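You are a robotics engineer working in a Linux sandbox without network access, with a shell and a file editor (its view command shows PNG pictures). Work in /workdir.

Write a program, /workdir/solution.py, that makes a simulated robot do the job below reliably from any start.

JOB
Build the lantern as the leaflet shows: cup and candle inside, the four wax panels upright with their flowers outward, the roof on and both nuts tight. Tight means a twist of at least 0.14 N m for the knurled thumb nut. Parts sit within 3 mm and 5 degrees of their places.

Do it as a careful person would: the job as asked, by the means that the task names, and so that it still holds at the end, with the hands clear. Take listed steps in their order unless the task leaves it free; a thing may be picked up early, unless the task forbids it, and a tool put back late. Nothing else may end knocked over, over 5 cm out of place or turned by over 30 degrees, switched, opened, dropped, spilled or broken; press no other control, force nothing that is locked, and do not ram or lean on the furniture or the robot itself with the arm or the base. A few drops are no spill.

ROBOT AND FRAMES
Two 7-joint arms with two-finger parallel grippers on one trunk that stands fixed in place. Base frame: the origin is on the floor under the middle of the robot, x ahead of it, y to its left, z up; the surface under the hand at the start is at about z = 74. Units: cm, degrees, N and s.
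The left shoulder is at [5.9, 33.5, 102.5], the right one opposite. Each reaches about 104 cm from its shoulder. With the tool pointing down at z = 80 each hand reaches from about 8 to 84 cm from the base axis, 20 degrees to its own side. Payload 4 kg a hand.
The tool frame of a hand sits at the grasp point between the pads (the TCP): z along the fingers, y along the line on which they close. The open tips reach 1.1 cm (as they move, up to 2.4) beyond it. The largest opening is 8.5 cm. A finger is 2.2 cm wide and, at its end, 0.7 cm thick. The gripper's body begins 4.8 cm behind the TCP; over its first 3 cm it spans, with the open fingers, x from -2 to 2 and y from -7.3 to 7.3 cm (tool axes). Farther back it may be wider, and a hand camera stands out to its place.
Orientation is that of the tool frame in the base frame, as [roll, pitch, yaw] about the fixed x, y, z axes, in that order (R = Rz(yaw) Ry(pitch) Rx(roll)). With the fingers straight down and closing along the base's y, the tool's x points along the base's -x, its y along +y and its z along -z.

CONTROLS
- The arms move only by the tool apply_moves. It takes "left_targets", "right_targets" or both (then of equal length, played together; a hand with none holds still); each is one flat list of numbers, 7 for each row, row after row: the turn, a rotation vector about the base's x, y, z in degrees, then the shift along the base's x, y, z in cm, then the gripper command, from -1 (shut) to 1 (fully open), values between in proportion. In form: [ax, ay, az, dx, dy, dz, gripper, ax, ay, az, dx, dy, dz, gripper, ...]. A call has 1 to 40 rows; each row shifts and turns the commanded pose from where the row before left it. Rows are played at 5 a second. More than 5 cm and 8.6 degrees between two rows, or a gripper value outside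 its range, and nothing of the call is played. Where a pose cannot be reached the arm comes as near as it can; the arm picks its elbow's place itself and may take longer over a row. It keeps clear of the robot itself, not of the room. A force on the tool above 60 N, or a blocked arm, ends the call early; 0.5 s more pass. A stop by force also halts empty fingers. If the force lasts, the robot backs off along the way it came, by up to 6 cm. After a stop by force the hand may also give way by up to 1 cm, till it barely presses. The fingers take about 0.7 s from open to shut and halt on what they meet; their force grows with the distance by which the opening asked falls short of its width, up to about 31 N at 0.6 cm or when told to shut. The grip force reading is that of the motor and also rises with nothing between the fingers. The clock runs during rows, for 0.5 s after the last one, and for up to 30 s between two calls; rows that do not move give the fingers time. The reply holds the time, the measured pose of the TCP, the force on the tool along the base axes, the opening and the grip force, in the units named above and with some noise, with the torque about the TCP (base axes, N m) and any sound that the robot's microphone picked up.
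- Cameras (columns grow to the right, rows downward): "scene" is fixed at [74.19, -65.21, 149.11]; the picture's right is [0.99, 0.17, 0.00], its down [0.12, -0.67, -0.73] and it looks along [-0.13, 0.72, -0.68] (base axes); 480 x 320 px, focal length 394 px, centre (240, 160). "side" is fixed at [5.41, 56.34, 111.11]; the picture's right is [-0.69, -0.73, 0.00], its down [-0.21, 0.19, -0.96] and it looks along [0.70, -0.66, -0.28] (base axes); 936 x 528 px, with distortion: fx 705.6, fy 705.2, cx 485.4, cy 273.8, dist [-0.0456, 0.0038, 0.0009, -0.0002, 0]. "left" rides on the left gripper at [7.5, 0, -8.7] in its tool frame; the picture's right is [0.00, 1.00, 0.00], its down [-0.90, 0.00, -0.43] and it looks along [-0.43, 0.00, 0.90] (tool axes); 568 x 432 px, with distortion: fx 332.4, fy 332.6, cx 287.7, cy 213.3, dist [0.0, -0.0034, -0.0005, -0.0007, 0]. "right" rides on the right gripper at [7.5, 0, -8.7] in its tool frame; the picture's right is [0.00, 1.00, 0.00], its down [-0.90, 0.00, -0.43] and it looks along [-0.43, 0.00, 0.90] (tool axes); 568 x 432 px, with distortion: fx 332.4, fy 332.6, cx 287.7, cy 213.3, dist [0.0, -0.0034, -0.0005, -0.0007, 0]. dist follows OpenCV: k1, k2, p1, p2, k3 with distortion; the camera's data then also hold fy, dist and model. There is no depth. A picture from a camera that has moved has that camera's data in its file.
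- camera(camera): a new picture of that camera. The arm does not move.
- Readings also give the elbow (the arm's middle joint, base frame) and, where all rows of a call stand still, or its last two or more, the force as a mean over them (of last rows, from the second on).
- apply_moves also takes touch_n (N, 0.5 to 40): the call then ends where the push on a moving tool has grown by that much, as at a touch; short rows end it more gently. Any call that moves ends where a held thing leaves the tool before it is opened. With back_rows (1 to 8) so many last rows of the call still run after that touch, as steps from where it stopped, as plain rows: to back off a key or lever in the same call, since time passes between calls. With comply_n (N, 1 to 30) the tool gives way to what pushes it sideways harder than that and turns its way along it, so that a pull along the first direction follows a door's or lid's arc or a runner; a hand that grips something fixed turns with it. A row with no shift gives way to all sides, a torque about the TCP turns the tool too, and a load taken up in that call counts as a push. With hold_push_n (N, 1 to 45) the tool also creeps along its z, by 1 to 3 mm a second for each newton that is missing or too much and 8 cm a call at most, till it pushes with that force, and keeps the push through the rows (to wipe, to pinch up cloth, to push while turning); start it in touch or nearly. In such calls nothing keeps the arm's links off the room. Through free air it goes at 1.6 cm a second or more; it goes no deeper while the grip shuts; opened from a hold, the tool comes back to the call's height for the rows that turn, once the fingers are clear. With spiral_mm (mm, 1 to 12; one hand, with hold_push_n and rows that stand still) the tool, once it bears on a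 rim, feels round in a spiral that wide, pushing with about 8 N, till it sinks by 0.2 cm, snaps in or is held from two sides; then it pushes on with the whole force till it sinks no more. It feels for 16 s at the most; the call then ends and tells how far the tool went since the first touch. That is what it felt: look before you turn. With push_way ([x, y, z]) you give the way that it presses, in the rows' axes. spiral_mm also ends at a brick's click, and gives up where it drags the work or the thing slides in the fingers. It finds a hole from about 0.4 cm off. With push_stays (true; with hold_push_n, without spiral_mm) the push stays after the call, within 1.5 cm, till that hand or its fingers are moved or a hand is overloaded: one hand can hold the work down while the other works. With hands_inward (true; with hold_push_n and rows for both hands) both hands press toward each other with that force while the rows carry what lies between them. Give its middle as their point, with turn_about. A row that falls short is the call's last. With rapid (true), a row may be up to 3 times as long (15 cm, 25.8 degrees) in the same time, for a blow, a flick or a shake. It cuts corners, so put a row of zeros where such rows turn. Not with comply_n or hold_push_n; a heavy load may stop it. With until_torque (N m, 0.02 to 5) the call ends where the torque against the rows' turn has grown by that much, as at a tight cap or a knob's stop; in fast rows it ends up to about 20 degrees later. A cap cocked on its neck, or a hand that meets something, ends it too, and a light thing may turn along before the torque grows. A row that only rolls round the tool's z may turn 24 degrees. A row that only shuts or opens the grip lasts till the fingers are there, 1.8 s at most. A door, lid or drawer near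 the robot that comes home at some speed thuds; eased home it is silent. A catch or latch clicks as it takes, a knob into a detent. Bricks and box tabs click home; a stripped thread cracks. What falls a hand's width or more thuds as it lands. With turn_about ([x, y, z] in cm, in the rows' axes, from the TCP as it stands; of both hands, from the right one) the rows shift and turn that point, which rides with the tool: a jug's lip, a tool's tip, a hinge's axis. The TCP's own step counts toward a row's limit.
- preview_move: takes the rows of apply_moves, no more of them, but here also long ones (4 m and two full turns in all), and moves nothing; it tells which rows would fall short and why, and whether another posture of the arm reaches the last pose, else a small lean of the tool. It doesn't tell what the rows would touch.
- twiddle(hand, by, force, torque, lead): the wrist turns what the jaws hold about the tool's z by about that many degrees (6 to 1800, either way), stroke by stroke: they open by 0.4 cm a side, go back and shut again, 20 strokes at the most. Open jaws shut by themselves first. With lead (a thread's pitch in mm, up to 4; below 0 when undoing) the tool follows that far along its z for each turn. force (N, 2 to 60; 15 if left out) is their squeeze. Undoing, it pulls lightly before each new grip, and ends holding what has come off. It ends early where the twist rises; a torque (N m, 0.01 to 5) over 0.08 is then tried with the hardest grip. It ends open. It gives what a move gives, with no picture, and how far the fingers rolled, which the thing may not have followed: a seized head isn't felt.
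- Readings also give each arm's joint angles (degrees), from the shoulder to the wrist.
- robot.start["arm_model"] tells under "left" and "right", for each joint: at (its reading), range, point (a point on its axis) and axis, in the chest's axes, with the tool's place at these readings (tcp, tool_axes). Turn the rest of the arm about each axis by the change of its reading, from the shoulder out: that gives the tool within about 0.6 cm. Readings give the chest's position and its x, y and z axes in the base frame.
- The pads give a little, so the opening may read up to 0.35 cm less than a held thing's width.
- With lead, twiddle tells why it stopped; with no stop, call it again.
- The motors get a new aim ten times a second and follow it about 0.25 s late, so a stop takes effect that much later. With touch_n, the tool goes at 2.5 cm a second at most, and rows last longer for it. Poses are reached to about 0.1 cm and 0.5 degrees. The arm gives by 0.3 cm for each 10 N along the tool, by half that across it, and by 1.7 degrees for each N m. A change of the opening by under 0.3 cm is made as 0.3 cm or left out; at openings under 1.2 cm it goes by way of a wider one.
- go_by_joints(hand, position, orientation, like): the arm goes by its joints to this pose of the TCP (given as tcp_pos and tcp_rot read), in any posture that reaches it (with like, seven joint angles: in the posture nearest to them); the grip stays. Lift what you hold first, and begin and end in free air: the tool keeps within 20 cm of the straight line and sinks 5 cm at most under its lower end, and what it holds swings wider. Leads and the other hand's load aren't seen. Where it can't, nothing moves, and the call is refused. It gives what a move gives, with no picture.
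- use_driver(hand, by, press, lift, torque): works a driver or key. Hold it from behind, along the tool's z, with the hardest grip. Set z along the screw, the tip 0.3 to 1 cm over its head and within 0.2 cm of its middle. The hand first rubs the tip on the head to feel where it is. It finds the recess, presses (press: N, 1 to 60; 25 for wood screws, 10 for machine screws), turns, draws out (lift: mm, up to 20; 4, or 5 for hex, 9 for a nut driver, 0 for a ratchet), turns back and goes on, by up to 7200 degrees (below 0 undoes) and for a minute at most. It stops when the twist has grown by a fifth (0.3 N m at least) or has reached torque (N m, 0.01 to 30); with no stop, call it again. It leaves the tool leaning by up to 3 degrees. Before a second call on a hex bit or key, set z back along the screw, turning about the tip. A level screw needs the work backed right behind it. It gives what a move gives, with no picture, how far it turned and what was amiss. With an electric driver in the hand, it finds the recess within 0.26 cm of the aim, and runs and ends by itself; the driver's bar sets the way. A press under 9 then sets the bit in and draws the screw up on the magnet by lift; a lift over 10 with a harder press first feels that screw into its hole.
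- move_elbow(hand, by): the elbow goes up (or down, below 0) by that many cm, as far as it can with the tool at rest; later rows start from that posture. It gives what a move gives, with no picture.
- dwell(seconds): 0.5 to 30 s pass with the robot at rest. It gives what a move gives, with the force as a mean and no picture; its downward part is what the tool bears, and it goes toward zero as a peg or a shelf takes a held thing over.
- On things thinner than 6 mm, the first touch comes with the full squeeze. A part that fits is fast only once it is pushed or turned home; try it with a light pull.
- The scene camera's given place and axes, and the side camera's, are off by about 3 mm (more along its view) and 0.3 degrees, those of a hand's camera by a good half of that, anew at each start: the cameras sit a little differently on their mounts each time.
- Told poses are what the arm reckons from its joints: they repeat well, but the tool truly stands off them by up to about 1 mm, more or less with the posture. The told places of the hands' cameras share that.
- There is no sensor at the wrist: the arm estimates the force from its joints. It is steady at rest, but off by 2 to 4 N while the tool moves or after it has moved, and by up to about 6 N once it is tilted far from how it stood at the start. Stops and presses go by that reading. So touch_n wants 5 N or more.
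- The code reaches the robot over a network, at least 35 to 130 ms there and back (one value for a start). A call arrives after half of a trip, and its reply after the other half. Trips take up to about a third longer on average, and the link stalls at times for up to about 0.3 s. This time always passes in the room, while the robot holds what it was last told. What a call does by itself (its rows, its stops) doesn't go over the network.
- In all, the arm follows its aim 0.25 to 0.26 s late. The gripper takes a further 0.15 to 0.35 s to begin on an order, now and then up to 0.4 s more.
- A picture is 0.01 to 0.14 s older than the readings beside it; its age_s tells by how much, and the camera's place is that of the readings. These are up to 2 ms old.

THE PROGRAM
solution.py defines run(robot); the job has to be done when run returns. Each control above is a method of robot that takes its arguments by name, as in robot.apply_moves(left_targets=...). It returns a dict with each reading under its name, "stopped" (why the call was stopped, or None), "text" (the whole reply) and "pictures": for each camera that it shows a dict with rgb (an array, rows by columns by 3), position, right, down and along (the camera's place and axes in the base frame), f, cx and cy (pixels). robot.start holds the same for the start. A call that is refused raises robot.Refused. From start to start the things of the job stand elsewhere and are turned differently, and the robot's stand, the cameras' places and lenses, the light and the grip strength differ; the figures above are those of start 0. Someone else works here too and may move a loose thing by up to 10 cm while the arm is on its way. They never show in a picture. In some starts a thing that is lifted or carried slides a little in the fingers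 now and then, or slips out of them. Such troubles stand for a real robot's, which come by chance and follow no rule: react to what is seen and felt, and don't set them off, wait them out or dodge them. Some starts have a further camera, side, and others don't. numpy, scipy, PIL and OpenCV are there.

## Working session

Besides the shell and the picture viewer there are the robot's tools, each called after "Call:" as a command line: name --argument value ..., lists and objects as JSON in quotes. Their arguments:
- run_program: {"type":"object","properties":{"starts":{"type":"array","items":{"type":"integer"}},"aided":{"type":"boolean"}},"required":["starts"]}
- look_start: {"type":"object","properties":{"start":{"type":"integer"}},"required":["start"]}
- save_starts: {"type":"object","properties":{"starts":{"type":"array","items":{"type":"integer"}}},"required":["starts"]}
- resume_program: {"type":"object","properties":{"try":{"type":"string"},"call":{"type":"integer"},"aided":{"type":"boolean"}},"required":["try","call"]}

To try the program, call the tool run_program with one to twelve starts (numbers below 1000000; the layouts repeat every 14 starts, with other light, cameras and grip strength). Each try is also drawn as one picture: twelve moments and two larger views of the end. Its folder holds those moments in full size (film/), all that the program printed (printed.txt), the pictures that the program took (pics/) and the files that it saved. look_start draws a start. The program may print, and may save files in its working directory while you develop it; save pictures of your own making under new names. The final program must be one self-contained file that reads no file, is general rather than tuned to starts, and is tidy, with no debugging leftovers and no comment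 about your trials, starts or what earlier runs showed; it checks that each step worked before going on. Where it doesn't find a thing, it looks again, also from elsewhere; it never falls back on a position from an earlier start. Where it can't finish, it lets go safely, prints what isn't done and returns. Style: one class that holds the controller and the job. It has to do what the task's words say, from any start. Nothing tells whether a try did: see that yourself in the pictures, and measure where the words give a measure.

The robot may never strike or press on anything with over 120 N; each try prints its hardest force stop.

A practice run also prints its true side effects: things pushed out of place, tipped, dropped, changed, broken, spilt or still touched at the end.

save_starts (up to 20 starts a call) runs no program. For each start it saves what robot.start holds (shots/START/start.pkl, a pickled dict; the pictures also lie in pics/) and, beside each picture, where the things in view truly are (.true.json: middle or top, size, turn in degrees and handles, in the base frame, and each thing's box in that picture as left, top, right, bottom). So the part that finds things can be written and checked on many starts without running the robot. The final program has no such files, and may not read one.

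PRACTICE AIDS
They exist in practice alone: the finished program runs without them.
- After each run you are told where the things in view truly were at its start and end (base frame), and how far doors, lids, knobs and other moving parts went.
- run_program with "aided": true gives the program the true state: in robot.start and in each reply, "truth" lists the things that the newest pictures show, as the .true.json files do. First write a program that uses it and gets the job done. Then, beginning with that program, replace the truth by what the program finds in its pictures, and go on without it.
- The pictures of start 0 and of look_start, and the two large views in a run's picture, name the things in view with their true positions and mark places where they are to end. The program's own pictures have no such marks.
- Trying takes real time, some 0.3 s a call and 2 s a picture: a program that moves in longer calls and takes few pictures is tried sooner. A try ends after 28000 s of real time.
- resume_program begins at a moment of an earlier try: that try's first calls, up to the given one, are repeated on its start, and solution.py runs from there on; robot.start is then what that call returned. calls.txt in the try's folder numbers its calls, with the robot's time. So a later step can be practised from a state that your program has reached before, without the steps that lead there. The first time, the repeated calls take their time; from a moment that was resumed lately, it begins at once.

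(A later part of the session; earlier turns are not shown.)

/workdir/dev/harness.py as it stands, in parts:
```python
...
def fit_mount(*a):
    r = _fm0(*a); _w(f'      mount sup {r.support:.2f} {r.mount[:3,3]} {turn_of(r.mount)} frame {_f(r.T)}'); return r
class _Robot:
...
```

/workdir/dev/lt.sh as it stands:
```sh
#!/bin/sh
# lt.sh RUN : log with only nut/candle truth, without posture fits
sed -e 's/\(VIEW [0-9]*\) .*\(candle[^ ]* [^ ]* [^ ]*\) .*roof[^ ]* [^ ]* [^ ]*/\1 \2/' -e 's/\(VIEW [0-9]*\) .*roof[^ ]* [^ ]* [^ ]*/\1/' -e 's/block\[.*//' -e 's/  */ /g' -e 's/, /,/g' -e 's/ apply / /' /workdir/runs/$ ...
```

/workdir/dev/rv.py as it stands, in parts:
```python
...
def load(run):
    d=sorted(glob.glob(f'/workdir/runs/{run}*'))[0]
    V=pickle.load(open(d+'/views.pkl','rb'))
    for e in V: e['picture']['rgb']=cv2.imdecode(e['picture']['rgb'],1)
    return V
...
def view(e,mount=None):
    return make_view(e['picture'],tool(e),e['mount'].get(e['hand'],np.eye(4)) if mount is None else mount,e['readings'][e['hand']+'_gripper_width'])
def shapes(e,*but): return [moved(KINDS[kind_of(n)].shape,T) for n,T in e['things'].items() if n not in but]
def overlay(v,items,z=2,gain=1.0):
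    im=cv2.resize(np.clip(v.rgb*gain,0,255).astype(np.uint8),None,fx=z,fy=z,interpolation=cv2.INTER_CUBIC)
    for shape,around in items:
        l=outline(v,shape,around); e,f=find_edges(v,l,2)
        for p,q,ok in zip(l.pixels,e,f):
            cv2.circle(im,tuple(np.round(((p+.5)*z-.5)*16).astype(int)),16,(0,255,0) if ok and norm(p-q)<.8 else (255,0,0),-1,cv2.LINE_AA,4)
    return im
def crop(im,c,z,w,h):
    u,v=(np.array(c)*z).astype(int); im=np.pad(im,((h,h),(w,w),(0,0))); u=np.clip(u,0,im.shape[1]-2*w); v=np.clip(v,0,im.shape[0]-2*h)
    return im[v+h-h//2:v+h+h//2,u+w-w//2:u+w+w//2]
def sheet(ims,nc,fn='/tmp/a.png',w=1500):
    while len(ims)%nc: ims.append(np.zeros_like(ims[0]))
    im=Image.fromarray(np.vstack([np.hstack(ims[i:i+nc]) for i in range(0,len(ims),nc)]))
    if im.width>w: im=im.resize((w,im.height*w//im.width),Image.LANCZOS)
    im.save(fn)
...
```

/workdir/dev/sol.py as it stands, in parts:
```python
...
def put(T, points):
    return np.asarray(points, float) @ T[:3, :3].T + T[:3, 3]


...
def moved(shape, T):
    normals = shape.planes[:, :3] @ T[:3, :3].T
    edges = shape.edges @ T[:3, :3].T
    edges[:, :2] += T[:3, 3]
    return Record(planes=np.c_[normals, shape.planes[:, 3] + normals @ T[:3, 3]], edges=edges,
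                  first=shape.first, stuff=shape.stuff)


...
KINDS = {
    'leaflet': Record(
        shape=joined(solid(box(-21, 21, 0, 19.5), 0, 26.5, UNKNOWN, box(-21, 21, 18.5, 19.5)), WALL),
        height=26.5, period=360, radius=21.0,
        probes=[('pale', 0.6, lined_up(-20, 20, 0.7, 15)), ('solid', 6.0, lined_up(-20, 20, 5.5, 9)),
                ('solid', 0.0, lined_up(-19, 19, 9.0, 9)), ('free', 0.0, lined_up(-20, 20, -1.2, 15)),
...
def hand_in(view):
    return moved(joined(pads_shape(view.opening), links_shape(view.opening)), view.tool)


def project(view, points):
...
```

Call:
run_program --starts '[232,233,234,235,236,237,238,239,240,241,242,243]' --aided true

```text
start 232: the program ran to its end; ended at 868 s after 286 calls; force stops 0; side effects: none; picture: runs/019_start232/film.png
truly, at the start (base frame, cm): lantern frame middle [66.2, 1.8, 79.0], turned 83.0 degrees; candle cup middle [41.9, 6.2, 75.1], turned 57.0 degrees; votive candle middle [72.1, -22.9, 76.7], turned -30.0 degrees; flower wax panel middle [45.3, 15.9, 78.2], turned -43.0 degrees; flower wax panel middle [48.5, 19.4, 78.2], turned -43.0 degrees; flower wax panel middle [51.8, 22.9, 78.2], turned -43.0 degrees; flower wax panel middle [55.1, 26.4, 78.2], turned -43.0 degrees; lantern roof middle [84.1, -4.1, 76.3], turned -153.0 degrees; knurled thumb nut middle [71.8, 13.6, 74.8], turned -114.0 degrees; knurled thumb nut middle [60.6, 12.0, 74.8], turned 73.0 degrees; slotted panel block middle [50.2, 21.2, 75.0], turned -43.0 degrees; lantern leaflet middle [88.8, 24.3, 87.3], turned -48.0 degrees
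truly, at the end (base frame, cm): lantern frame middle [57.6, 0.9, 79.0], turned 82.0 degrees; candle cup middle [57.7, 0.9, 76.0], turned 124.0 degrees; votive candle middle [57.7, 1.0, 77.8], turned -53.0 degrees; flower wax panel middle [57.1, -3.4, 79.0], turned -8.0 degrees; flower wax panel middle [53.3, 1.6, 79.0], turned -98.0 degrees; flower wax panel middle [62.0, 0.3, 79.0], turned 82.0 degrees; flower wax panel middle [58.2, 5.3, 79.0], turned 173.0 degrees; lantern roof middle [57.6, 1.0, 85.0], turned -98.0 degrees; knurled thumb nut middle [53.7, 6.1, 83.8], turned -135.0 degrees; knurled thumb nut middle [61.5, -4.3, 83.8], turned -15.0 degrees; slotted panel block middle [50.2, 21.2, 75.0], turned -43.0 degrees
The lantern is built.

start 233: the program ran to its end; ended at 804 s after 272 calls; force stops 0; side effects: none; picture: runs/019_start233/film.png
truly, at the start (base frame, cm): lantern frame middle [61.0, -22.5, 79.0], turned -133.0 degrees; candle cup middle [59.9, -6.6, 75.1], turned 62.0 degrees; votive candle middle [63.1, 6.4, 76.7], turned 1.0 degrees; flower wax panel middle [39.1, 11.1, 78.2], turned -73.0 degrees; flower wax panel middle [43.7, 12.5, 78.2], turned -73.0 degrees; flower wax panel middle [48.3, 13.8, 78.2], turned -73.0 degrees; flower wax panel middle [52.9, 15.2, 78.2], turned -73.0 degrees; lantern roof middle [74.9, -14.1, 76.3], turned -110.0 degrees; knurled thumb nut middle [64.9, -0.5, 74.8], turned 128.0 degrees; knurled thumb nut middle [54.4, -3.7, 74.8], turned 168.0 degrees; slotted panel block middle [46.0, 13.2, 75.0], turned -73.0 degrees
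truly, at the end (base frame, cm): lantern frame middle [44.5, -6.7, 79.0], turned -146.0 degrees; candle cup middle [44.6, -6.8, 76.0], turned 96.0 degrees; votive candle middle [44.6, -6.9, 77.8], turned -26.0 degrees; flower wax panel middle [40.9, -9.1, 79.0], turned -56.0 degrees; flower wax panel middle [42.1, -3.0, 79.0], turned -146.0 degrees; flower wax panel middle [47.0, -10.3, 79.0], turned 34.0 degrees; flower wax panel middle [48.1, -4.3, 79.0], turned 124.0 degrees; lantern roof middle [44.5, -6.6, 85.0], turned 34.0 degrees; knurled thumb nut middle [45.8, -0.3, 83.8], turned 106.0 degrees; knurled thumb nut middle [43.3, -13.1, 83.8], turned 151.0 degrees; slotted panel block middle [46.0, 13.2, 75.0], turned -73.0 degrees; lantern leaflet middle [80.1, 18.0, 87.3], turned -39.0 degrees
The lantern is built.

start 234: the program ran to its end; ended at 826 s after 289 calls; force stops 0; side effects: none; picture: runs/019_start234/film.png
truly, at the start (base frame, cm): lantern frame middle [69.5, 10.2, 79.0], turned -56.0 degrees; candle cup middle [63.2, -0.3, 75.1], turned 58.0 degrees; votive candle middle [72.3, -19.8, 76.7], turned -61.0 degrees; flower wax panel middle [51.7, 19.2, 78.2], turned -58.0 degrees; flower wax panel middle [55.8, 21.8, 78.2], turned -58.0 degrees; flower wax panel middle [59.8, 24.3, 78.2], turned -58.0 degrees; flower wax panel middle [63.9, 26.9, 78.2], turned -58.0 degrees; lantern roof middle [87.9, -5.8, 76.3], turned -56.0 degrees; knurled thumb nut middle [49.1, 1.6, 74.8], turned -13.0 degrees; knurled thumb nut middle [81.3, 4.2, 74.8], turned -36.0 degrees; slotted panel block middle [57.8, 23.0, 75.0], turned -58.0 degrees
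truly, at the end (base frame, cm): lantern frame middle [64.7, 12.5, 79.0], turned -55.0 degrees; candle cup middle [64.8, 12.5, 76.0], turned 48.0 degrees; votive candle middle [64.9, 12.4, 77.8], turned -85.0 degrees; flower wax panel middle [61.2, 9.9, 79.0], turned -55.0 degrees; flower wax panel middle [67.2, 8.9, 79.0], turned 35.0 degrees; flower wax panel middle [62.2, 16.1, 79.0], turned -145.0 degrees; flower wax panel middle [68.4, 15.0, 79.0], turned 125.0 degrees; lantern roof middle [64.8, 12.4, 85.0], turned -55.0 degrees; knurled thumb nut middle [58.3, 13.6, 83.8], turned -67.0 degrees; knurled thumb nut middle [71.2, 11.4, 83.8], turned -52.0 degrees; slotted panel block middle [57.8, 23.0, 75.0], turned -58.0 degrees; lantern leaflet middle [86.7, 27.8, 87.3], turned -52.0 degrees
The lantern is built.

start 235: the program ran to its end; ended at 783 s after 264 calls; force stops 0; side effects: none; picture: runs/019_start235/film.png
truly, at the start (base frame, cm): lantern frame middle [67.6, 5.3, 79.0], turned -129.0 degrees; candle cup middle [80.1, -8.3, 75.1], turned 64.0 degrees; votive candle middle [57.6, -13.8, 76.7], turned 85.0 degrees; flower wax panel middle [40.2, -1.7, 78.2], turned -36.0 degrees; flower wax panel middle [43.0, 2.2, 78.2], turned -36.0 degrees; flower wax panel middle [45.9, 6.0, 78.2], turned -36.0 degrees; flower wax panel middle [48.7, 9.9, 78.2], turned -36.0 degrees; lantern roof middle [72.3, -28.7, 76.3], turned -138.0 degrees; knurled thumb nut middle [56.6, -6.3, 74.8], turned 98.0 degrees; knurled thumb nut middle [69.2, -8.1, 74.8], turned -153.0 degrees; slotted panel block middle [44.5, 4.1, 75.0], turned -36.0 degrees; lantern leaflet middle [77.1, 25.7, 87.3], turned -51.0 degrees
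truly, at the end (base frame, cm): lantern frame middle [60.2, 4.4, 79.0], turned -115.0 degrees; candle cup middle [60.3, 4.4, 76.0], turned 84.0 degrees; votive candle middle [60.4, 4.5, 77.8], turned 134.0 degrees; flower wax panel middle [62.1, 8.3, 79.0], turned 155.0 degrees; flower wax panel middle [64.2, 2.5, 79.0], turned 65.0 degrees; flower wax panel middle [58.3, 0.4, 79.0], turned -25.0 degrees; flower wax panel middle [56.3, 6.3, 79.0], turned -115.0 degrees; lantern roof middle [60.3, 4.4, 85.0], turned -115.0 degrees; knurled thumb nut middle [58.1, 10.5, 83.8], turned 141.0 degrees; knurled thumb nut middle [62.4, -1.8, 83.8], turned -99.0 degrees; lantern leaflet middle [77.1, 25.7, 87.3], turned -51.0 degrees; slotted panel block middle [44.5, 4.1, 75.0], turned -36.0 degrees
The lantern is built.

start 236: the program ran to its end; ended at 1053 s after 377 calls; force stops 0; side effects: none; picture: runs/019_start236/film.png
truly, at the start (base frame, cm): lantern frame middle [70.5, 1.1, 79.0], turned 30.0 degrees; candle cup middle [86.8, -17.9, 75.1], turned -159.0 degrees; votive candle middle [55.2, -7.3, 76.7], turned -57.0 degrees; flower wax panel middle [50.6, 13.1, 78.2], turned -36.0 degrees; flower wax panel middle [53.4, 17.0, 78.2], turned -36.0 degrees; flower wax panel middle [56.3, 20.8, 78.2], turned -36.0 degrees; flower wax panel middle [59.1, 24.7, 78.2], turned -36.0 degrees; lantern roof middle [90.3, -4.4, 76.3], turned -28.0 degrees; knurled thumb nut middle [56.6, -13.4, 74.8], turned 119.0 degrees; knurled thumb nut middle [71.9, -15.5, 74.8], turned 112.0 degrees; slotted panel block middle [54.8, 18.9, 75.0], turned -36.0 degrees; lantern leaflet middle [81.4, 30.2, 87.3], turned -51.0 degrees
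truly, at the end (base frame, cm): lantern frame middle [60.6, 4.6, 79.0], turned 44.0 degrees; candle cup middle [60.7, 4.6, 76.0], turned -130.0 degrees; votive candle middle [60.7, 4.6, 77.8], turned 3.0 degrees; flower wax panel middle [57.5, 1.5, 79.0], turned -46.0 degrees; flower wax panel middle [63.7, 1.4, 79.0], turned 44.0 degrees; flower wax panel middle [57.6, 7.8, 79.0], turned -136.0 degrees; flower wax panel middle [63.8, 7.6, 79.0], turned 134.0 degrees; lantern roof middle [60.7, 4.7, 85.0], turned 45.0 degrees; knurled thumb nut middle [60.6, -1.9, 83.8], turned 126.0 degrees; knurled thumb nut middle [60.7, 11.1, 83.8], turned 134.0 degrees; slotted panel block middle [54.8, 18.9, 75.0], turned -36.0 degrees; lantern leaflet middle [81.4, 30.2, 87.3], turned -51.0 degrees
Setback: the frame slipped out of the fingers.
Setback: the nut 1 does not sit as it should.
The lantern is built.

start 237: the program ran to its end; ended at 779 s after 263 calls; force stops 0; side effects: none; picture: runs/019_start237/film.png
truly, at the start (base frame, cm): lantern frame middle [56.1, -13.9, 79.0], turned 39.0 degrees; candle cup middle [72.4, -7.3, 75.1], turned 3.0 degrees; votive candle middle [61.3, -1.6, 76.7], turned 10.0 degrees; flower wax panel middle [40.0, 3.4, 78.2], turned -56.0 degrees; flower wax panel middle [44.0, 6.0, 78.2], turned -56.0 degrees; flower wax panel middle [48.0, 8.7, 78.2], turned -56.0 degrees; flower wax panel middle [52.0, 11.4, 78.2], turned -56.0 degrees; lantern roof middle [74.1, -21.6, 76.3], turned 131.0 degrees; knurled thumb nut middle [70.9, 12.7, 74.8], turned -162.0 degrees; knurled thumb nut middle [48.6, 25.9, 74.8], turned 2.0 degrees; slotted panel block middle [46.0, 7.4, 75.0], turned -56.0 degrees
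truly, at the end (base frame, cm): lantern frame middle [56.0, -13.8, 79.0], turned 39.0 degrees; candle cup middle [56.1, -13.8, 76.0], turned 41.0 degrees; votive candle middle [56.0, -13.8, 77.8], turned 19.0 degrees; flower wax panel middle [53.3, -10.4, 79.0], turned -141.0 degrees; flower wax panel middle [59.4, -11.1, 79.0], turned 129.0 degrees; flower wax panel middle [58.8, -17.3, 79.0], turned 39.0 degrees; flower wax panel middle [52.6, -16.6, 79.0], turned -51.0 degrees; lantern roof middle [56.1, -13.8, 85.0], turned 39.0 degrees; knurled thumb nut middle [55.3, -20.3, 83.8], turned 155.0 degrees; knurled thumb nut middle [56.7, -7.4, 83.8], turned -60.0 degrees; slotted panel block middle [46.0, 7.4, 75.0], turned -56.0 degrees; lantern leaflet middle [82.6, 24.5, 87.3], turned -50.0 degrees
The lantern is built.

start 238: the program ran to its end; ended at 856 s after 301 calls; force stops 0; side effects: none; picture: runs/019_start238/film.png
truly, at the start (base frame, cm): lantern frame middle [67.8, 8.7, 79.0], turned -160.0 degrees; candle cup middle [64.6, -17.5, 75.1], turned 61.0 degrees; votive candle middle [71.1, -21.2, 76.7], turned -114.0 degrees; flower wax panel middle [51.1, 16.0, 78.2], turned -40.0 degrees; flower wax panel middle [54.1, 19.6, 78.2], turned -40.0 degrees; flower wax panel middle [57.2, 23.3, 78.2], turned -40.0 degrees; flower wax panel middle [60.3, 27.0, 78.2], turned -40.0 degrees; lantern roof middle [83.4, -9.5, 76.3], turned -53.0 degrees; knurled thumb nut middle [59.7, -4.6, 74.8], turned 74.0 degrees; knurled thumb nut middle [79.6, 0.6, 74.8], turned -45.0 degrees; slotted panel block middle [55.7, 21.5, 75.0], turned -40.0 degrees; lantern leaflet middle [80.9, 29.8, 87.3], turned -40.0 degrees
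truly, at the end (base frame, cm): lantern frame middle [60.8, 6.6, 79.0], turned -132.0 degrees; candle cup middle [60.8, 6.6, 76.0], turned 109.0 degrees; votive candle middle [60.8, 6.7, 77.8], turned -81.0 degrees; flower wax panel middle [57.9, 3.3, 79.0], turned -42.0 degrees; flower wax panel middle [64.0, 3.7, 79.0], turned 48.0 degrees; flower wax panel middle [57.5, 9.5, 79.0], turned -132.0 degrees; flower wax panel middle [63.7, 9.8, 79.0], turned 138.0 degrees; lantern roof middle [60.8, 6.5, 85.0], turned -132.0 degrees; knurled thumb nut middle [60.4, 13.1, 83.8], turned 86.0 degrees; knurled thumb nut middle [61.1, 0.1, 83.8], turned 4.0 degrees; slotted panel block middle [55.7, 21.5, 75.0], turned -40.0 degrees; lantern leaflet middle [80.9, 29.8, 87.3], turned -40.0 degrees
The lantern is built.

start 239: the program ran to its end; ended at 903 s after 313 calls; force stops 0; side effects: none; picture: runs/019_start239/film.png
truly, at the start (base frame, cm): lantern frame middle [70.0, 4.1, 79.0], turned 109.0 degrees; candle cup middle [67.8, -17.2, 75.1], turned -165.0 degrees; votive candle middle [73.5, -12.5, 76.7], turned -127.0 degrees; flower wax panel middle [45.8, 6.6, 78.2], turned -37.0 degrees; flower wax panel middle [48.7, 10.5, 78.2], turned -37.0 degrees; flower wax panel middle [51.6, 14.3, 78.2], turned -37.0 degrees; flower wax panel middle [54.5, 18.1, 78.2], turned -37.0 degrees; lantern roof middle [88.5, -16.5, 76.3], turned 117.0 degrees; knurled thumb nut middle [76.2, -20.4, 74.8], turned -16.0 degrees; knurled thumb nut middle [51.5, -10.4, 74.8], turned -89.0 degrees; slotted panel block middle [50.2, 12.4, 75.0], turned -37.0 degrees
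truly, at the end (base frame, cm): lantern frame middle [57.4, -1.6, 79.0], turned 137.0 degrees; candle cup middle [57.5, -1.6, 76.0], turned -134.0 degrees; votive candle middle [57.5, -1.6, 77.8], turned -95.0 degrees; flower wax panel middle [54.4, -4.8, 79.0], turned -43.0 degrees; flower wax panel middle [60.6, -4.6, 79.0], turned 47.0 degrees; flower wax panel middle [54.2, 1.4, 79.0], turned -133.0 degrees; flower wax panel middle [60.4, 1.5, 79.0], turned 137.0 degrees; lantern roof middle [57.4, -1.6, 85.0], turned 137.0 degrees; knurled thumb nut middle [63.9, -1.4, 83.8], turned 6.0 degrees; knurled thumb nut middle [50.9, -1.8, 83.8], turned -36.0 degrees; slotted panel block middle [50.2, 12.4, 75.0], turned -37.0 degrees
Setback: the nut 1 is no longer where it was.
The lantern is built.

start 240: the program ran to its end; ended at 776 s after 255 calls; force stops 0; side effects: none; picture: runs/019_start240/film.png
truly, at the start (base frame, cm): lantern frame middle [56.0, 0.9, 79.0], turned 135.0 degrees; candle cup middle [62.3, 18.0, 75.1], turned 93.0 degrees; votive candle middle [54.0, -15.1, 76.7], turned 150.0 degrees; flower wax panel middle [39.8, 2.4, 78.2], turned -39.0 degrees; flower wax panel middle [42.8, 6.2, 78.2], turned -39.0 degrees; flower wax panel middle [45.8, 9.9, 78.2], turned -39.0 degrees; flower wax panel middle [48.8, 13.7, 78.2], turned -39.0 degrees; lantern roof middle [70.8, -4.2, 76.3], turned -139.0 degrees; knurled thumb nut middle [59.5, 26.9, 74.8], turned 136.0 degrees; knurled thumb nut middle [65.1, 5.2, 74.8], turned 59.0 degrees; slotted panel block middle [44.3, 8.0, 75.0], turned -39.0 degrees; lantern leaflet middle [89.9, 16.9, 87.3], turned -41.0 degrees
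truly, at the end (base frame, cm): lantern frame middle [56.0, 0.9, 79.0], turned 135.0 degrees; candle cup middle [56.0, 0.9, 76.0], turned 63.0 degrees; votive candle middle [56.1, 0.9, 77.8], turned -180.0 degrees; flower wax panel middle [59.1, -2.1, 79.0], turned 45.0 degrees; flower wax panel middle [52.9, -2.2, 79.0], turned -45.0 degrees; flower wax panel middle [52.8, 4.0, 79.0], turned -135.0 degrees; flower wax panel middle [59.1, 4.0, 79.0], turned 135.0 degrees; lantern roof middle [56.0, 0.9, 85.0], turned 135.0 degrees; knurled thumb nut middle [49.5, 0.9, 83.8], turned 64.0 degrees; knurled thumb nut middle [62.5, 0.9, 83.8], turned -25.0 degrees; slotted panel block middle [44.3, 8.0, 75.0], turned -39.0 degrees
The lantern is built.

start 241: the program ran to its end; ended at 815 s after 284 calls; force stops 0; side effects: none; picture: runs/019_start241/film.png
truly, at the start (base frame, cm): lantern frame middle [60.0, 0.0, 79.0], turned -58.0 degrees; candle cup middle [71.6, -29.1, 75.1], turned -77.0 degrees; votive candle middle [71.2, 5.1, 76.7], turned 126.0 degrees; flower wax panel middle [49.4, 10.0, 78.2], turned -28.0 degrees; flower wax panel middle [51.7, 14.3, 78.2], turned -28.0 degrees; flower wax panel middle [53.9, 18.5, 78.2], turned -28.0 degrees; flower wax panel middle [56.2, 22.8, 78.2], turned -28.0 degrees; lantern roof middle [79.3, -13.1, 76.3], turned 161.0 degrees; knurled thumb nut middle [34.5, 4.5, 74.8], turned 148.0 degrees; knurled thumb nut middle [46.3, -6.6, 74.8], turned -38.0 degrees; slotted panel block middle [52.8, 16.4, 75.0], turned -28.0 degrees; lantern leaflet middle [84.0, 20.3, 87.3], turned -50.0 degrees
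truly, at the end (base frame, cm): lantern frame middle [58.6, 0.0, 79.0], turned -58.0 degrees; candle cup middle [58.7, 0.0, 76.0], turned -45.0 degrees; votive candle middle [58.8, 0.0, 77.8], turned 38.0 degrees; flower wax panel middle [55.0, -2.3, 79.0], turned -58.0 degrees; flower wax panel middle [61.0, -3.7, 79.0], turned 32.0 degrees; flower wax panel middle [56.3, 3.8, 79.0], turned -148.0 degrees; flower wax panel middle [62.4, 2.3, 79.0], turned 122.0 degrees; lantern roof middle [58.6, 0.1, 85.0], turned -58.0 degrees; knurled thumb nut middle [65.0, -1.5, 83.8], turned 98.0 degrees; knurled thumb nut middle [52.3, 1.5, 83.8], turned -2.0 degrees; slotted panel block middle [52.8, 16.4, 75.0], turned -28.0 degrees; lantern leaflet middle [84.0, 20.3, 87.3], turned -50.0 degrees
The lantern is built.

start 242: the program ran to its end; ended at 982 s after 377 calls; force stops 0; side effects: none; picture: runs/019_start242/film.png
truly, at the start (base frame, cm): lantern frame middle [66.9, 6.8, 79.0], turned 128.0 degrees; candle cup middle [66.1, -8.4, 75.1], turned 90.0 degrees; votive candle middle [74.9, -3.0, 76.7], turned 21.0 degrees; flower wax panel middle [46.4, 14.0, 78.2], turned -48.0 degrees; flower wax panel middle [50.0, 17.3, 78.2], turned -48.0 degrees; flower wax panel middle [53.5, 20.5, 78.2], turned -48.0 degrees; flower wax panel middle [57.1, 23.7, 78.2], turned -48.0 degrees; lantern roof middle [91.1, -4.8, 76.3], turned 160.0 degrees; knurled thumb nut middle [72.1, -22.2, 74.8], turned 72.0 degrees; knurled thumb nut middle [54.2, 5.1, 74.8], turned 155.0 degrees; slotted panel block middle [51.8, 18.9, 75.0], turned -48.0 degrees
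truly, at the end (base frame, cm): lantern frame middle [63.6, 10.5, 79.0], turned 128.0 degrees; candle cup middle [63.6, 10.5, 76.0], turned 82.0 degrees; votive candle middle [63.6, 10.6, 77.8], turned -62.0 degrees; flower wax panel middle [60.1, 7.8, 79.0], turned -52.0 degrees; flower wax panel middle [66.3, 7.0, 79.0], turned 38.0 degrees; flower wax panel middle [60.9, 14.0, 79.0], turned -142.0 degrees; flower wax panel middle [67.0, 13.3, 79.0], turned 128.0 degrees; lantern roof middle [63.6, 10.4, 85.0], turned 128.0 degrees; knurled thumb nut middle [70.0, 9.7, 83.8], turned 25.0 degrees; knurled thumb nut middle [57.1, 11.3, 83.8], turned -150.0 degrees; slotted panel block middle [51.8, 18.9, 75.0], turned -48.0 degrees
Setback: the candle does not sit as it should.
The lantern is built.

start 243: the program ran to its end; ended at 818 s after 289 calls; force stops 0; side effects: none; picture: runs/019_start243/film.png
truly, at the start (base frame, cm): lantern frame middle [58.8, -5.4, 79.0], turned 166.0 degrees; candle cup middle [74.8, -13.4, 75.1], turned -21.0 degrees; votive candle middle [81.3, -10.0, 76.7], turned 125.0 degrees; flower wax panel middle [42.1, 5.1, 78.2], turned -62.0 degrees; flower wax panel middle [46.4, 7.4, 78.2], turned -62.0 degrees; flower wax panel middle [50.6, 9.6, 78.2], turned -62.0 degrees; flower wax panel middle [54.9, 11.8, 78.2], turned -62.0 degrees; lantern roof middle [70.9, -33.4, 76.3], turned -38.0 degrees; knurled thumb nut middle [57.7, -21.9, 74.8], turned 84.0 degrees; knurled thumb nut middle [36.5, -2.3, 74.8], turned 171.0 degrees; slotted panel block middle [48.5, 8.5, 75.0], turned -62.0 degrees
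truly, at the end (base frame, cm): lantern frame middle [58.7, -5.4, 79.0], turned 166.0 degrees; candle cup middle [58.8, -5.4, 76.0], turned -51.0 degrees; votive candle middle [58.8, -5.4, 77.8], turned 99.0 degrees; flower wax panel middle [54.4, -4.3, 79.0], turned -104.0 degrees; flower wax panel middle [59.7, -1.1, 79.0], turned 166.0 degrees; flower wax panel middle [57.6, -9.7, 79.0], turned -14.0 degrees; flower wax panel middle [63.0, -6.5, 79.0], turned 76.0 degrees; lantern roof middle [58.7, -5.4, 85.0], turned -14.0 degrees; knurled thumb nut middle [53.1, -8.7, 83.8], turned 30.0 degrees; knurled thumb nut middle [64.3, -2.1, 83.8], turned 84.0 degrees; slotted panel block middle [48.5, 8.4, 75.0], turned -62.0 degrees
Setback: the panel 4 slipped out of the fingers.
The lantern is built.
```

```bash
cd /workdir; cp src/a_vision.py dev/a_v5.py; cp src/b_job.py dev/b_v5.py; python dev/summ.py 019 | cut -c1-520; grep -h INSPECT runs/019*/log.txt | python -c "
import sys,re,numpy as np,collections
D=collections.defaultdict(list)
for l in sys.stdin:
    k=l.split()[1]; a,b=[np.array(x.split(),float) for x in re.findall(r'\[([^\]]*)\]',l)]; D[k].append([np.hypot(*a[:2]),abs(a[2]),np.linalg.norm(a),np.linalg.norm(b)])
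for k,v in D.items(): v=np.array(v); print(k,len(v),'mean',v.mean(0).round(2),'max',v.max(0).round(2),np.sort(v[:,2])[-4:].round(2))"
```

```text
019_start232 SURVEY SHIFT-fram cupL@4.93 candR@5.17 paneL@5.41 paneL@5.74 paneL@5.39 paneL@5.41 SHIFT-roof roofR@2.69 nutL@3.61 nutL@3.57 | low: bloc0.53 bloc0.55 cup0.41 roof0.26 nut0.06 nut0.11
019_start233 SURVEY SHIFT-fram cupR@4.92 candL@5.16 paneL@5.4 paneR@5.42 paneL@5.41 paneL@5.49 SHIFT-roof roofR@2.71 nutR@3.65 nutR@3.61 | low: bloc0.47 cup0.59 cup0.33 roof0.33 roof0.21 nut0.25 nut0.19
019_start234 SURVEY SHIFT-fram cupL@4.9 SHIFT-cand candL@5.16 paneL@5.42 paneL@5.4 paneL@5.42 paneL@5.42 SHIFT-roof roofL@2.7 nutL@3.6 SHIFT-nut nutL@3.61 | low: bloc0.44 cup0.59 nut0.54 nut0.13 nut0.16
019_start235 SURVEY SHIFT-fram SHIFT-cup cupR@4.89 candR@5.15 paneL@5.43 paneL@5.4 paneL@5.41 paneL@5.36 roofR@2.7 nutR@3.59 nutL@3.59 | low: cup0.50 cup0.50 cup0.51 cup0.59 roof0.39 nut0.14 nut0.16
019_start236 SURVEY SHIFT-fram !!set_down: the frame slipped out of the fingers SURVEY SHIFT-fram SHIFT-cup cupR@4.87 candL@5.19 paneL@5.4 paneL@5.47 paneL@5.4 paneL@5.38 SHIFT-roof roofR@2.71 nutR@3.58 SHIFT-nut nutL@3.57 !!inspect: the nut 1 does not sit as it should !!install: the nut 1 does not sit as it should SURVEY | low: bloc0.51 bloc0.51 cup0.59 bloc0.50 bloc0.51 cup0.36 roof0.55 roof0.55 roof0.35 roof0.41 nut0.13 nut0.35
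019_start237 SURVEY SHIFT-cup cupR@4.93 candR@5.15 paneR@5.43 paneR@5.41 paneR@5.42 paneR@5.39 roofR@2.71 nutL@3.61 SHIFT-nut nutR@3.61 | low: bloc0.47 cup0.47 cup0.29 nut0.30 nut0.08
019_start238 SURVEY SHIFT-fram cupR@4.91 candR@5.15 paneL@5.41 paneL@5.39 paneL@5.4 paneL@5.41 SHIFT-roof roofR@2.69 SHIFT-nut nutR@3.63 SHIFT-nut nutL@3.6 | low: bloc0.54 cup0.52 bloc0.51 cup0.51 cup0.38 roof0.09 roof0.29 nut0.16 nut0.59 nut0.59 nut0.05 nut0.54
019_start239 SURVEY SHIFT-fram cupR@4.91 SHIFT-cand candR@5.14 paneL@5.4 paneR@5.4 paneL@5.39 paneL@5.4 SHIFT-roof roofR@2.7 nutL@3.59 SHIFT-nut !!pick: the nut 1 is no longer where it was SURVEY nutR@3.61 | low: bloc0.53 cup0.53 cup0.41 roof0.21 nut0.13 nut0.00 nut0.21
019_start240 SURVEY cupL@4.95 candR@5.13 paneL@5.4 paneL@5.37 paneR@5.42 paneL@5.38 SHIFT-roof roofR@2.69 nutL@3.61 nutL@3.59 | low: bloc0.46 nut0.19 nut0.08
019_start241 SURVEY SHIFT-fram cupR@4.93 SHIFT-cand candL@5.17 paneL@5.4 paneL@5.39 paneL@5.39 paneL@5.37 SHIFT-roof roofR@2.66 nutL@3.59 nutRx2@3.57 | low: bloc0.49 roof0.30 roof0.27 nut0.08 nut0.17 nut0.14
019_start242 SURVEY SHIFT-fram SHIFT-cup cupLx2@5.08 SHIFT-cand candL@5.21 !!inspect: the candle does not sit as it should !!install: the candle does not sit as it should SURVEY candL@5.39 paneL@5.42 paneL@5.38 paneL@5.41 paneL@5.41 SHIFT-roof roofL@2.71 nutL@3.74 SHIFT-nut nutL@3.59 | low: bloc0.55 cup0.57 bloc0.58 fram0.54 cand0.28 fram0.59 bloc0.54 bloc0.56 cand0.37 roof0.51 roof0.29 nut0.17
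019_start243 SURVEY SHIFT-cup cupR@4.9 SHIFT-cand candR@5.16 paneL@4.54 !!seat: the panel 4 slipped out of the fingers SURVEY paneL@5.4 paneR@5.38 paneL@5.39 paneR@5.41 roofR@2.71 nutR@3.6 nutR@3.56 | low: bloc0.55 cup0.58 bloc0.55 roof0.41 roof0.57 nut0.18 nut0.18
cup 12 mean [0.1  0.12 0.16 0.49] max [0.14 0.27 0.28 0.87] [0.18 0.19 0.24 0.28]
candle 13 mean [0.12 0.16 0.2  0.37] max [0.2  0.29 0.33 0.72] [0.23 0.27 0.3  0.33]
panel 48 mean [0.07 0.04 0.08 0.4 ] max [0.17 0.12 0.18 0.8 ] [0.16 0.17 0.17 0.18]
roof 12 mean [0.13 0.03 0.13 0.54] max [0.19 0.06 0.2  0.69] [0.15 0.15 0.19 0.2 ]
nut 25 mean [0.09 0.06 0.12 0.51] max [0.43 0.14 0.43 1.  ] [0.16 0.17 0.2  0.43]
```

```bash
cd /workdir && dev/lt.sh 019_start242 | cut -c1-200 | grep -B26 -A3 "! inspect" | head -50; dev/lt.sh 019_start236 | cut -c1-220 | grep -B16 -A2 "! inspect" | head -30
```

```text
 #115 l n8 t204.0 p[61.11,-2.8,79.42] r[179.8,0.2,-60.3] F[-0.4,-0.4,0.0] w5.24 g0.1 J3,7 -12.0,21.8 
 #116 l n1 t204.7 p[61.13,-2.82,79.08] r[179.8,0.2,-60.3] F[0.6,-0.6,1.1] w5.24 g0.1 J3,7 -12.0,21.8 
 #117 l n1 t205.5 p[61.07,-2.89,78.69] r[179.8,0.2,-60.4] F[1.5,0.6,0.0] w5.24 g0.0 J3,7 -11.9,21.7 
 #118 l n1 t206.8 p[61.11,-2.9,78.75] r[179.8,0.1,-60.3] F[-0.2,0.3,-0.1] w3.53 g38.9 J3,7 -11.9,21.7 
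 > seat left frame <[0. 0. 1.1] y180.0 t0.0>
 #119 l n11 t209.6 p[63.62,10.6,89.42] r[179.8,-0.1,-52.6] F[0.0,-0.5,-0.4] w3.53 g38.5 J3,7 -11.6,26.4 L<[63.62 10.58 84.67] y-52.3 t0.2>
 #120 VIEW 27 candle[63.6,10.5,87.4]y28 nut[72.1,-22.2,74.8]y72 nut[54.2,5.1,74.8]y155 
 fit candle sup 0.73 n 106 d [-0.01 -0.01 0.13] r [-0. -0. -0.] -> <[63.61 10.57 84.8 ] y-52.3 t0.2>
 fit candle sup 0.73 n 105 d [-0.01 -0.01 0.73] r [-0. -0. -0.] -> <[63.61 10.57 84.8 ] y-52.3 t0.2>
 fit candle sup 0.28 n 102 d [-0.02 -0.01 1.22] r [ 0. -0. -0.] -> <[63.6 10.57 84.69] y-52.3 t0.2>
 fit candle sup 0.75 n 101 d [-0.01 0.01 0. ] r [-2. -1.74 0.01] -> <[63.6 10.58 84.67] y-52.3 t2.8>
 #121 l n1 t210.6 p[63.76,10.42,89.11] r[180.0,2.8,-52.6] F[0.8,0.4,0.5] w3.53 g38.9 J3,7 -10.6,25.7 L<[63.61 10.6 84.37] y-52.3 t0.4>
 #122 l n13 t213.8 p[63.78,10.4,82.93] r[179.4,2.9,-52.6] F[0.5,-0.9,0.8] w3.53 g38.9 J3,7 -10.4,25.4 L<[63.59 10.56 78.19] y-52.3 t0.3>
 #123 l n1 t214.5 p[63.78,10.43,82.63] r[179.4,2.9,-52.6] F[0.4,-0.2,0.2] w3.53 g38.9 J3,7 -10.4,25.3 L<[63.59 10.59 77.89] y-52.3 t0.3>
 #124 l n1 t215.3 p[63.78,10.43,82.15] r[179.4,2.9,-52.6] F[-1.2,-0.5,1.0] w3.53 g38.4 J3,7 -10.3,25.3 L<[63.59 10.59 77.41] y-52.3 t0.3>
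 #125 l n16 t219.1 p[63.81,10.37,79.95] r[179.9,2.8,-53.1] F[-1.3,0.4,1.9] w3.53 g38.6 J3,7 -10.0,25.2 TOUCH L<[63.66 10.55 75.21] y-52.8 t0.3>
 > let_go left candle
 #126 l n1 t220.2 p[63.81,10.37,79.94] r[179.9,2.8,-53.1] F[-1.0,0.1,1.4] w5.21 g0.0 J3,7 -10.0,25.2 
 #127 l n7 t222.2 p[63.97,10.09,85.96] r[179.9,2.7,-53.1] F[0.0,1.3,-0.8] w5.21 g0.1 J3,7 -10.4,25.8 
 > inspect left candle <[0. 0. 1.1] y180.0 t0.0>
 #128 VIEW 28 candle[63.7,10.5,77.8]y28 nut[72.1,-22.2,74.8]y72 nut[54.2,5.1,74.8]y155 
 #129 l n7 t224.2 p[57.59,5.36,88.45] r[179.8,2.7,-53.0] F[-0.3,-1.2,1.0] w5.21 g0.0 J3,7 -11.0,18.7 
 #130 VIEW 29 candle[63.7,10.5,77.8]y28 nut[72.1,-22.2,74.8]y72 nut[54.2,5.1,74.8]y155 
 fit candle sup 0.95 n 95 d [ 0.11 -0.1 0.28] r [ 0.32 -0.16 0. ] -> <[63.74 10.43 75.38] y-52.3 t0.4>
 fit candle sup 0.95 n 95 d [ 0.12 -0.11 -0.31] r [ 0.26 -0.19 -0. ] -> <[63.75 10.43 75.39] y-52.3 t0.3>
 fit candle sup 0.95 n 95 d [ 0.12 -0.11 -0.91] r [ 0.23 -0.19 -0. ] -> <[63.75 10.42 75.39] y-52.3 t0.3>
 ! inspect: the candle does not sit as it should
 INSPECT candle [0.16 0.01 0.29] [ 0.31 0.09 -0. ]
 ! install: the candle does not sit as it should
 > survey
 TEXT fingers rolled: 373.0 | strokes: 5 | stopped: the twist at the wrist rose to the torque asked for
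 #332 twidd l n0 t927.6 p[60.64,11.0,86.21] r[179.4,0.2,-177.4] F[-0.2,0.1,0.9] w3.2 g0.0 J3,7 -38.1,134.6 
 TEXT fingers rolled: 120.0 | strokes: 4
 #333 twidd l n0 t944.5 p[60.63,10.99,86.21] r[179.5,-0.3,179.6] F[-0.1,0.2,0.9] w3.2 g0.1 J3,7 -38.8,137.7 the twist at the wrist rose to the torque asked for 
 TEXT fingers rolled: 2.0 | strokes: 2 | stopped: the twist at the wrist rose to the torque asked for
 < tighten True
 > let_go left nut 1
 #334 l n1 t945.6 p[60.63,11.0,86.21] r[179.5,-0.3,179.6] F[0.0,0.2,1.2] w3.67 g0.0 J3,7 -38.8,137.7 
 #335 l n6 t947.4 p[60.61,10.9,90.42] r[179.6,-0.3,179.6] F[1.1,0.9,-1.1] w3.67 g0.1 J3,7 -39.8,139.1 
 > inspect left nut 1 <[4.6 4.6 9. ] y0.0 t0.0>
 #336 VIEW 80 candle[60.7,4.5,77.8]y3 nut[60.6,-1.9,83.8]y126 nut[60.7,11.1,83.8]y136 
 #337 l n6 t949.2 p[60.56,2.87,91.76] r[179.5,-0.3,179.6] F[0.5,1.1,0.8] w3.67 g0.0 J3,7 -38.6,135.5 
 #338 VIEW 81 candle[60.7,4.5,77.8]y3 nut[60.6,-1.9,83.8]y126 nut[60.7,11.1,83.8]y136 
 fit nut sup 0.88 n 110 d [-0.37 0.19 0.08] r [-0.15 -0.11 -0. ] -> <[60.55 10.99 83.08] y43.0 t0.2>
 fit nut sup 0.88 n 110 d [-0.37 0.19 -0.52] r [-0.17 -0.08 -0. ] -> <[60.55 10.99 83.08] y43.0 t0.2>
 fit nut sup 0.17 n 110 d [-0.29 0.19 -0.14] r [-0.08 -0.19 -0. ] -> <[60.63 10.99 84.06] y43.0 t0.2>
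 ! inspect: the nut 1 does not sit as it should
 INSPECT nut 1 [-0.15 0.4 0.08] [-0.18 0.06 -0. ]
 ! install: the nut 1 does not sit as it should
```

```bash
cd /workdir && for d in runs/019*; do echo ${d##*start} $(grep -h "INSPECT c\|mount sup" $d/log.txt | tail -n +5 | sed -e 's/frame <.*//' -e 's/INSPECT//' -e 's/mount sup/M/' | tr -s ' ' | tr '\n' ' '); done | cut -c1-260; dev/lt.sh 019_start242 | cut -c1-170 | grep -A28 "> seat left frame <\[0. 0. 0.9" | head -40
```

```text
232 M 0.85 [ 0.02 0.01 -0.02] [ 0.11 -0.05 -0.02] M 0.82 [ 0.01 -0.02 0.05] [ 0.03 -0.01 -0.02] cup [0.1 0.02 0.08] [ 0.11 -0.23 -0. ] candle [0.09 0.05 0.19] [ 0.39 0.11 -0. ]
233 M 0.79 [-0.01 -0.02 0.1 ] [ 0.1 0.09 -0.02] M 0.86 [ 0.01 0.02 -0.01] [-0.02 -0. -0.01] cup [0.13 0.02 0.13] [-0.32 0.28 0. ] candle [ 0.19 -0.05 0.19] [ 0.35 -0.23 0. ]
234 M 0.85 [ 0. -0. -0.] [-0. 0.09 0.03] cup [0.07 0.05 0.12] [-0.31 -0.25 0. ] candle [0.13 0.09 0.11] [ 0.08 -0.12 -0. ]
235 M 0.85 [ 0.01 -0.01 0.02] [-0. -0.02 -0.08] M 0.84 [ 0.01 0.01 -0.02] [-0.04 -0.08 -0.05] cup [ 0.1 -0. 0.11] [ 0.16 0.26 -0. ] candle [ 0.16 -0.06 0.15] [-0.31 0.27 0. ]
236 M 0.83 [ 0.02 -0.03 -0.03] [-0.09 -0.01 -0.01] M 0.86 [-0. -0.03 0.07] [0.13 0.12 0.04] cup [0.14 0.01 0.12] [ 0.39 0.78 -0. ] candle [0.07 0.03 0.14] [ 0.41 -0.17 -0. ]
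237 M 0.79 [-0.01 0.04 -0.15] [0.09 0.19 0.04] M 0.86 [ 0.01 -0.02 -0.05] [-0.18 -0.08 -0.07] cup [ 0.12 -0.02 0.14] [ 0.49 0.21 -0. ] candle [0.03 0. 0.16] [-0.27 0.11 0. ]
238 M 0.86 [0.02 0. 0.03] [ 0.08 -0.07 -0.09] M 0.89 [-0. 0.06 -0.15] [-0.07 0.02 0.04] cup [0.07 0.01 0.03] [ 0.16 -0.53 -0. ] candle [0.12 0.02 0.13] [0.03 0.15 0. ]
239 M 0.87 [ 0.01 -0. -0.03] [-0.05 -0.05 -0.02] M 0.90 [ 0.02 0.03 -0.05] [ 0. -0.21 -0.11] cup [ 0.08 -0.02 0.06] [-0.39 -0.44 0. ] candle [ 0.07 -0.04 0.08] [-0.66 0.3 0. ]
240 M 0.80 [-0.02 0.04 -0.1 ] [ 0.05 0.11 -0.03] M 0.82 [0.04 0.02 0.01] [ 0.09 -0.13 -0.11] cup [0.08 0.02 0.05] [-0.12 -0.46 -0. ] candle [ 0.13 -0.07 0.17] [-0.1 0.28 0. ]
241 M 0.87 [ 0. 0.05 -0.07] [0.17 0.01 0.12] M 0.80 [ 0.08 0.07 -0.04] [ 0.1 -0.27 -0.07] cup [0.1 0. 0.22] [ 0.04 -0.44 0. ] candle [0.07 0.13 0.13] [ 0.19 0.11 -0. ]
242 M 0.79 [ 0.02 0.02 -0.09] [ 0.04 -0.02 0.04] cup [ 0.05 -0.02 0.27] [-0.54 0.25 0. ] candle [0.16 0.01 0.29] [ 0.31 0.09 -0. ] candle [0.03 0.06 0.29] [-0.02 -0.59 0. ]
243 M 0.86 [-0.04 -0.02 0.06] [-0.12 0.17 0. ] M 0.82 [0.04 0.01 0.01] [-0.03 -0.09 0. ] cup [0.1 0. 0.07] [-0.45 0.07 0. ] candle [ 0.06 -0.02 0.06] [ 0.15 -0.35 0. ]
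 > seat left frame <[0. 0. 0.9] y180.0 t0.0>
 #73 l n12 t140.4 p[63.65,10.55,87.66] r[-179.8,-0.2,-52.0] F[-0.1,-0.1,-0.7] w4.31 g38.7 J3,7 -11.2,25.4 L<[63.66 10.56 84.66] y-52.1 t0.3>
 #74 VIEW 19 candle[74.9,-3.0,76.7]y21 nut[72.1,-22.2,74.8]y72 nut[54.2,5.1,74.8]y155 
 #75 l n1 t141.4 p[63.66,10.54,87.45] r[179.7,-0.2,-52.5] F[0.0,-0.4,-0.2] w4.31 g38.2 J3,7 -11.5,26.1 L<[63.58 10.54 84.45] y-52.6 t0.2>
 #76 l n16 t145.2 p[63.64,10.53,79.33] r[179.7,-0.1,-52.0] F[-0.5,0.1,2.1] w4.31 g38.3 J3,7 -10.6,24.9 L<[63.56 10.53 76.33] y-52.1 t0.2>
 #77 l n1 t145.9 p[63.65,10.48,79.12] r[179.8,-0.1,-52.0] F[0.0,0.2,1.1] w4.31 g38.3 J3,7 -10.6,24.9 L<[63.58 10.49 76.12] y-52.1 t0.2>
 #78 l n1 t146.7 p[63.69,10.57,78.72] r[179.8,-0.2,-52.0] F[-0.1,-1.0,-0.2] w4.31 g38.2 J3,7 -10.5,25.0 L<[63.62 10.57 75.72] y-52.1 t0.1>
 #79 l n12 t148.9 p[63.7,10.51,78.28] r[179.7,-0.1,-52.0] F[-0.5,-0.4,0.8] w4.31 g38.1 J3,7 -10.5,24.9 TOUCH L<[63.62 10.51 75.28] y-52.1 t0.2>
 #80 l n1 t149.7 p[63.7,10.53,78.75] r[179.8,-0.2,-52.0] F[0.6,0.1,-0.1] w4.31 g38.3 J3,7 -10.5,25.0 L<[63.63 10.53 75.75] y-52.1 t0.1>
 #81 l n8 t151.8 p[63.7,10.54,87.68] r[179.9,-0.4,-52.5] F[-1.5,0.1,0.1] w4.31 g38.3 J3,7 -11.4,26.2 L<[63.64 10.54 84.68] y-52.6 t0.2>
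 #82 VIEW 20 candle[74.9,-3.0,76.7]y21 nut[72.1,-22.2,74.8]y72 nut[54.2,5.1,74.8]y155 
 #83 l n1 t153.0 p[63.59,10.64,87.4] r[180.0,0.5,-52.5] F[-1.1,-0.3,0.3] w4.31 g38.3 J3,7 -11.0,25.9 L<[63.58 10.62 84.4 ] y-52.6 t0.2>
 #84 l n16 t156.8 p[63.63,10.6,79.55] r[-180.0,0.5,-52.0] F[0.3,-0.7,1.3] w4.31 g37.9 J3,7 -10.2,24.7 L<[63.62 10.58 76.55] y-52.1 t0.2>
 #85 l n1 t157.7 p[63.68,10.6,79.18] r[179.6,0.5,-52.0] F[-0.2,0.6,0.9] w4.31 g39.0 J3,7 -10.4,25.0 L<[63.66 10.57 76.18] y-52.1 t0.2>
 #86 l n1 t158.4 p[63.56,10.58,78.67] r[179.5,0.6,-52.0] F[-0.9,0.4,1.4] w4.31 g38.2 J3,7 -10.4,24.9 L<[63.53 10.55 75.67] y-52.1 t0.3>
 #87 l n1 t159.2 p[63.56,10.57,78.7] r[179.6,0.6,-52.0] F[-1.0,0.4,1.5] w4.31 g39.1 J3,7 -10.4,24.9 L<[63.53 10.54 75.7 ] y-52.1 t0.2>
 #88 l n1 t159.9 p[63.67,10.61,78.67] r[179.5,0.6,-52.0] F[-0.7,-0.5,1.2] w4.31 g37.9 J3,7 -10.4,25.0 L<[63.64 10.58 75.67] y-52.1 t0.3>
 #89 l n12 t162.8 p[63.61,10.58,78.08] r[-180.0,0.5,-52.6] F[-2.2,0.3,1.5] w4.31 g38.9 J3,7 -10.2,25.0 TOUCH L<[63.6 10.56 75.08] y-52.7 t0.2>
 > let_go left cup
 #90 l n1 t163.9 p[63.61,10.58,78.07] r[-180.0,0.5,-52.5] F[-2.0,0.2,1.0] w6.04 g0.0 J3,7 -10.2,25.0 
 #91 l n6 t165.7 p[63.59,10.56,82.46] r[-180.0,0.4,-52.5] F[-0.8,-0.9,-0.5] w6.04 g0.1 J3,7 -10.6,25.4 
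 > inspect left cup <[0. 0. 0.9] y180.0 t0.0>
 #92 VIEW 21 candle[74.9,-3.0,76.7]y21 nut[72.1,-22.2,74.8]y72 nut[54.2,5.1,74.8]y155 
 #93 l n8 t167.9 p[57.27,5.66,88.46] r[-180.0,0.4,-52.6] F[1.0,0.4,0.3] w6.04 g0.0 J3,7 -11.3,18.5 
 #94 VIEW 22 candle[74.9,-3.0,76.7]y21 nut[72.1,-22.2,74.8]y72 nut[54.2,5.1,74.8]y155 
 INSPECT cup [ 0.05 -0.02 0.27] [-0.54 0.25 0. ]
 > install ['candle']
 > shift candle <generator object LanternBuilder.leading_on at 0x7f0692f83890>
 > pick right candle <[74.76 -3.13 78.75] y30.0 t10.0>
```

```bash
cd /workdir/dev && cat > t_c242.py <<'E'
from rv import *
V=load('019_start242'); ims=[]
for i in (27,28,29):
    e=V[i]; v=view(e); T=e['things']['candle']
    c=project(v,put(T,[[0,0,2.5]]))[0]
    ims.append(crop(overlay(v,[(moved(KINDS['candle'].shape,T),[hand_in(v),*shapes(e,'candle')])],3),c,3,500,500))
sheet(ims,3)
E
python t_c242.py
```

```text
(no output)
```

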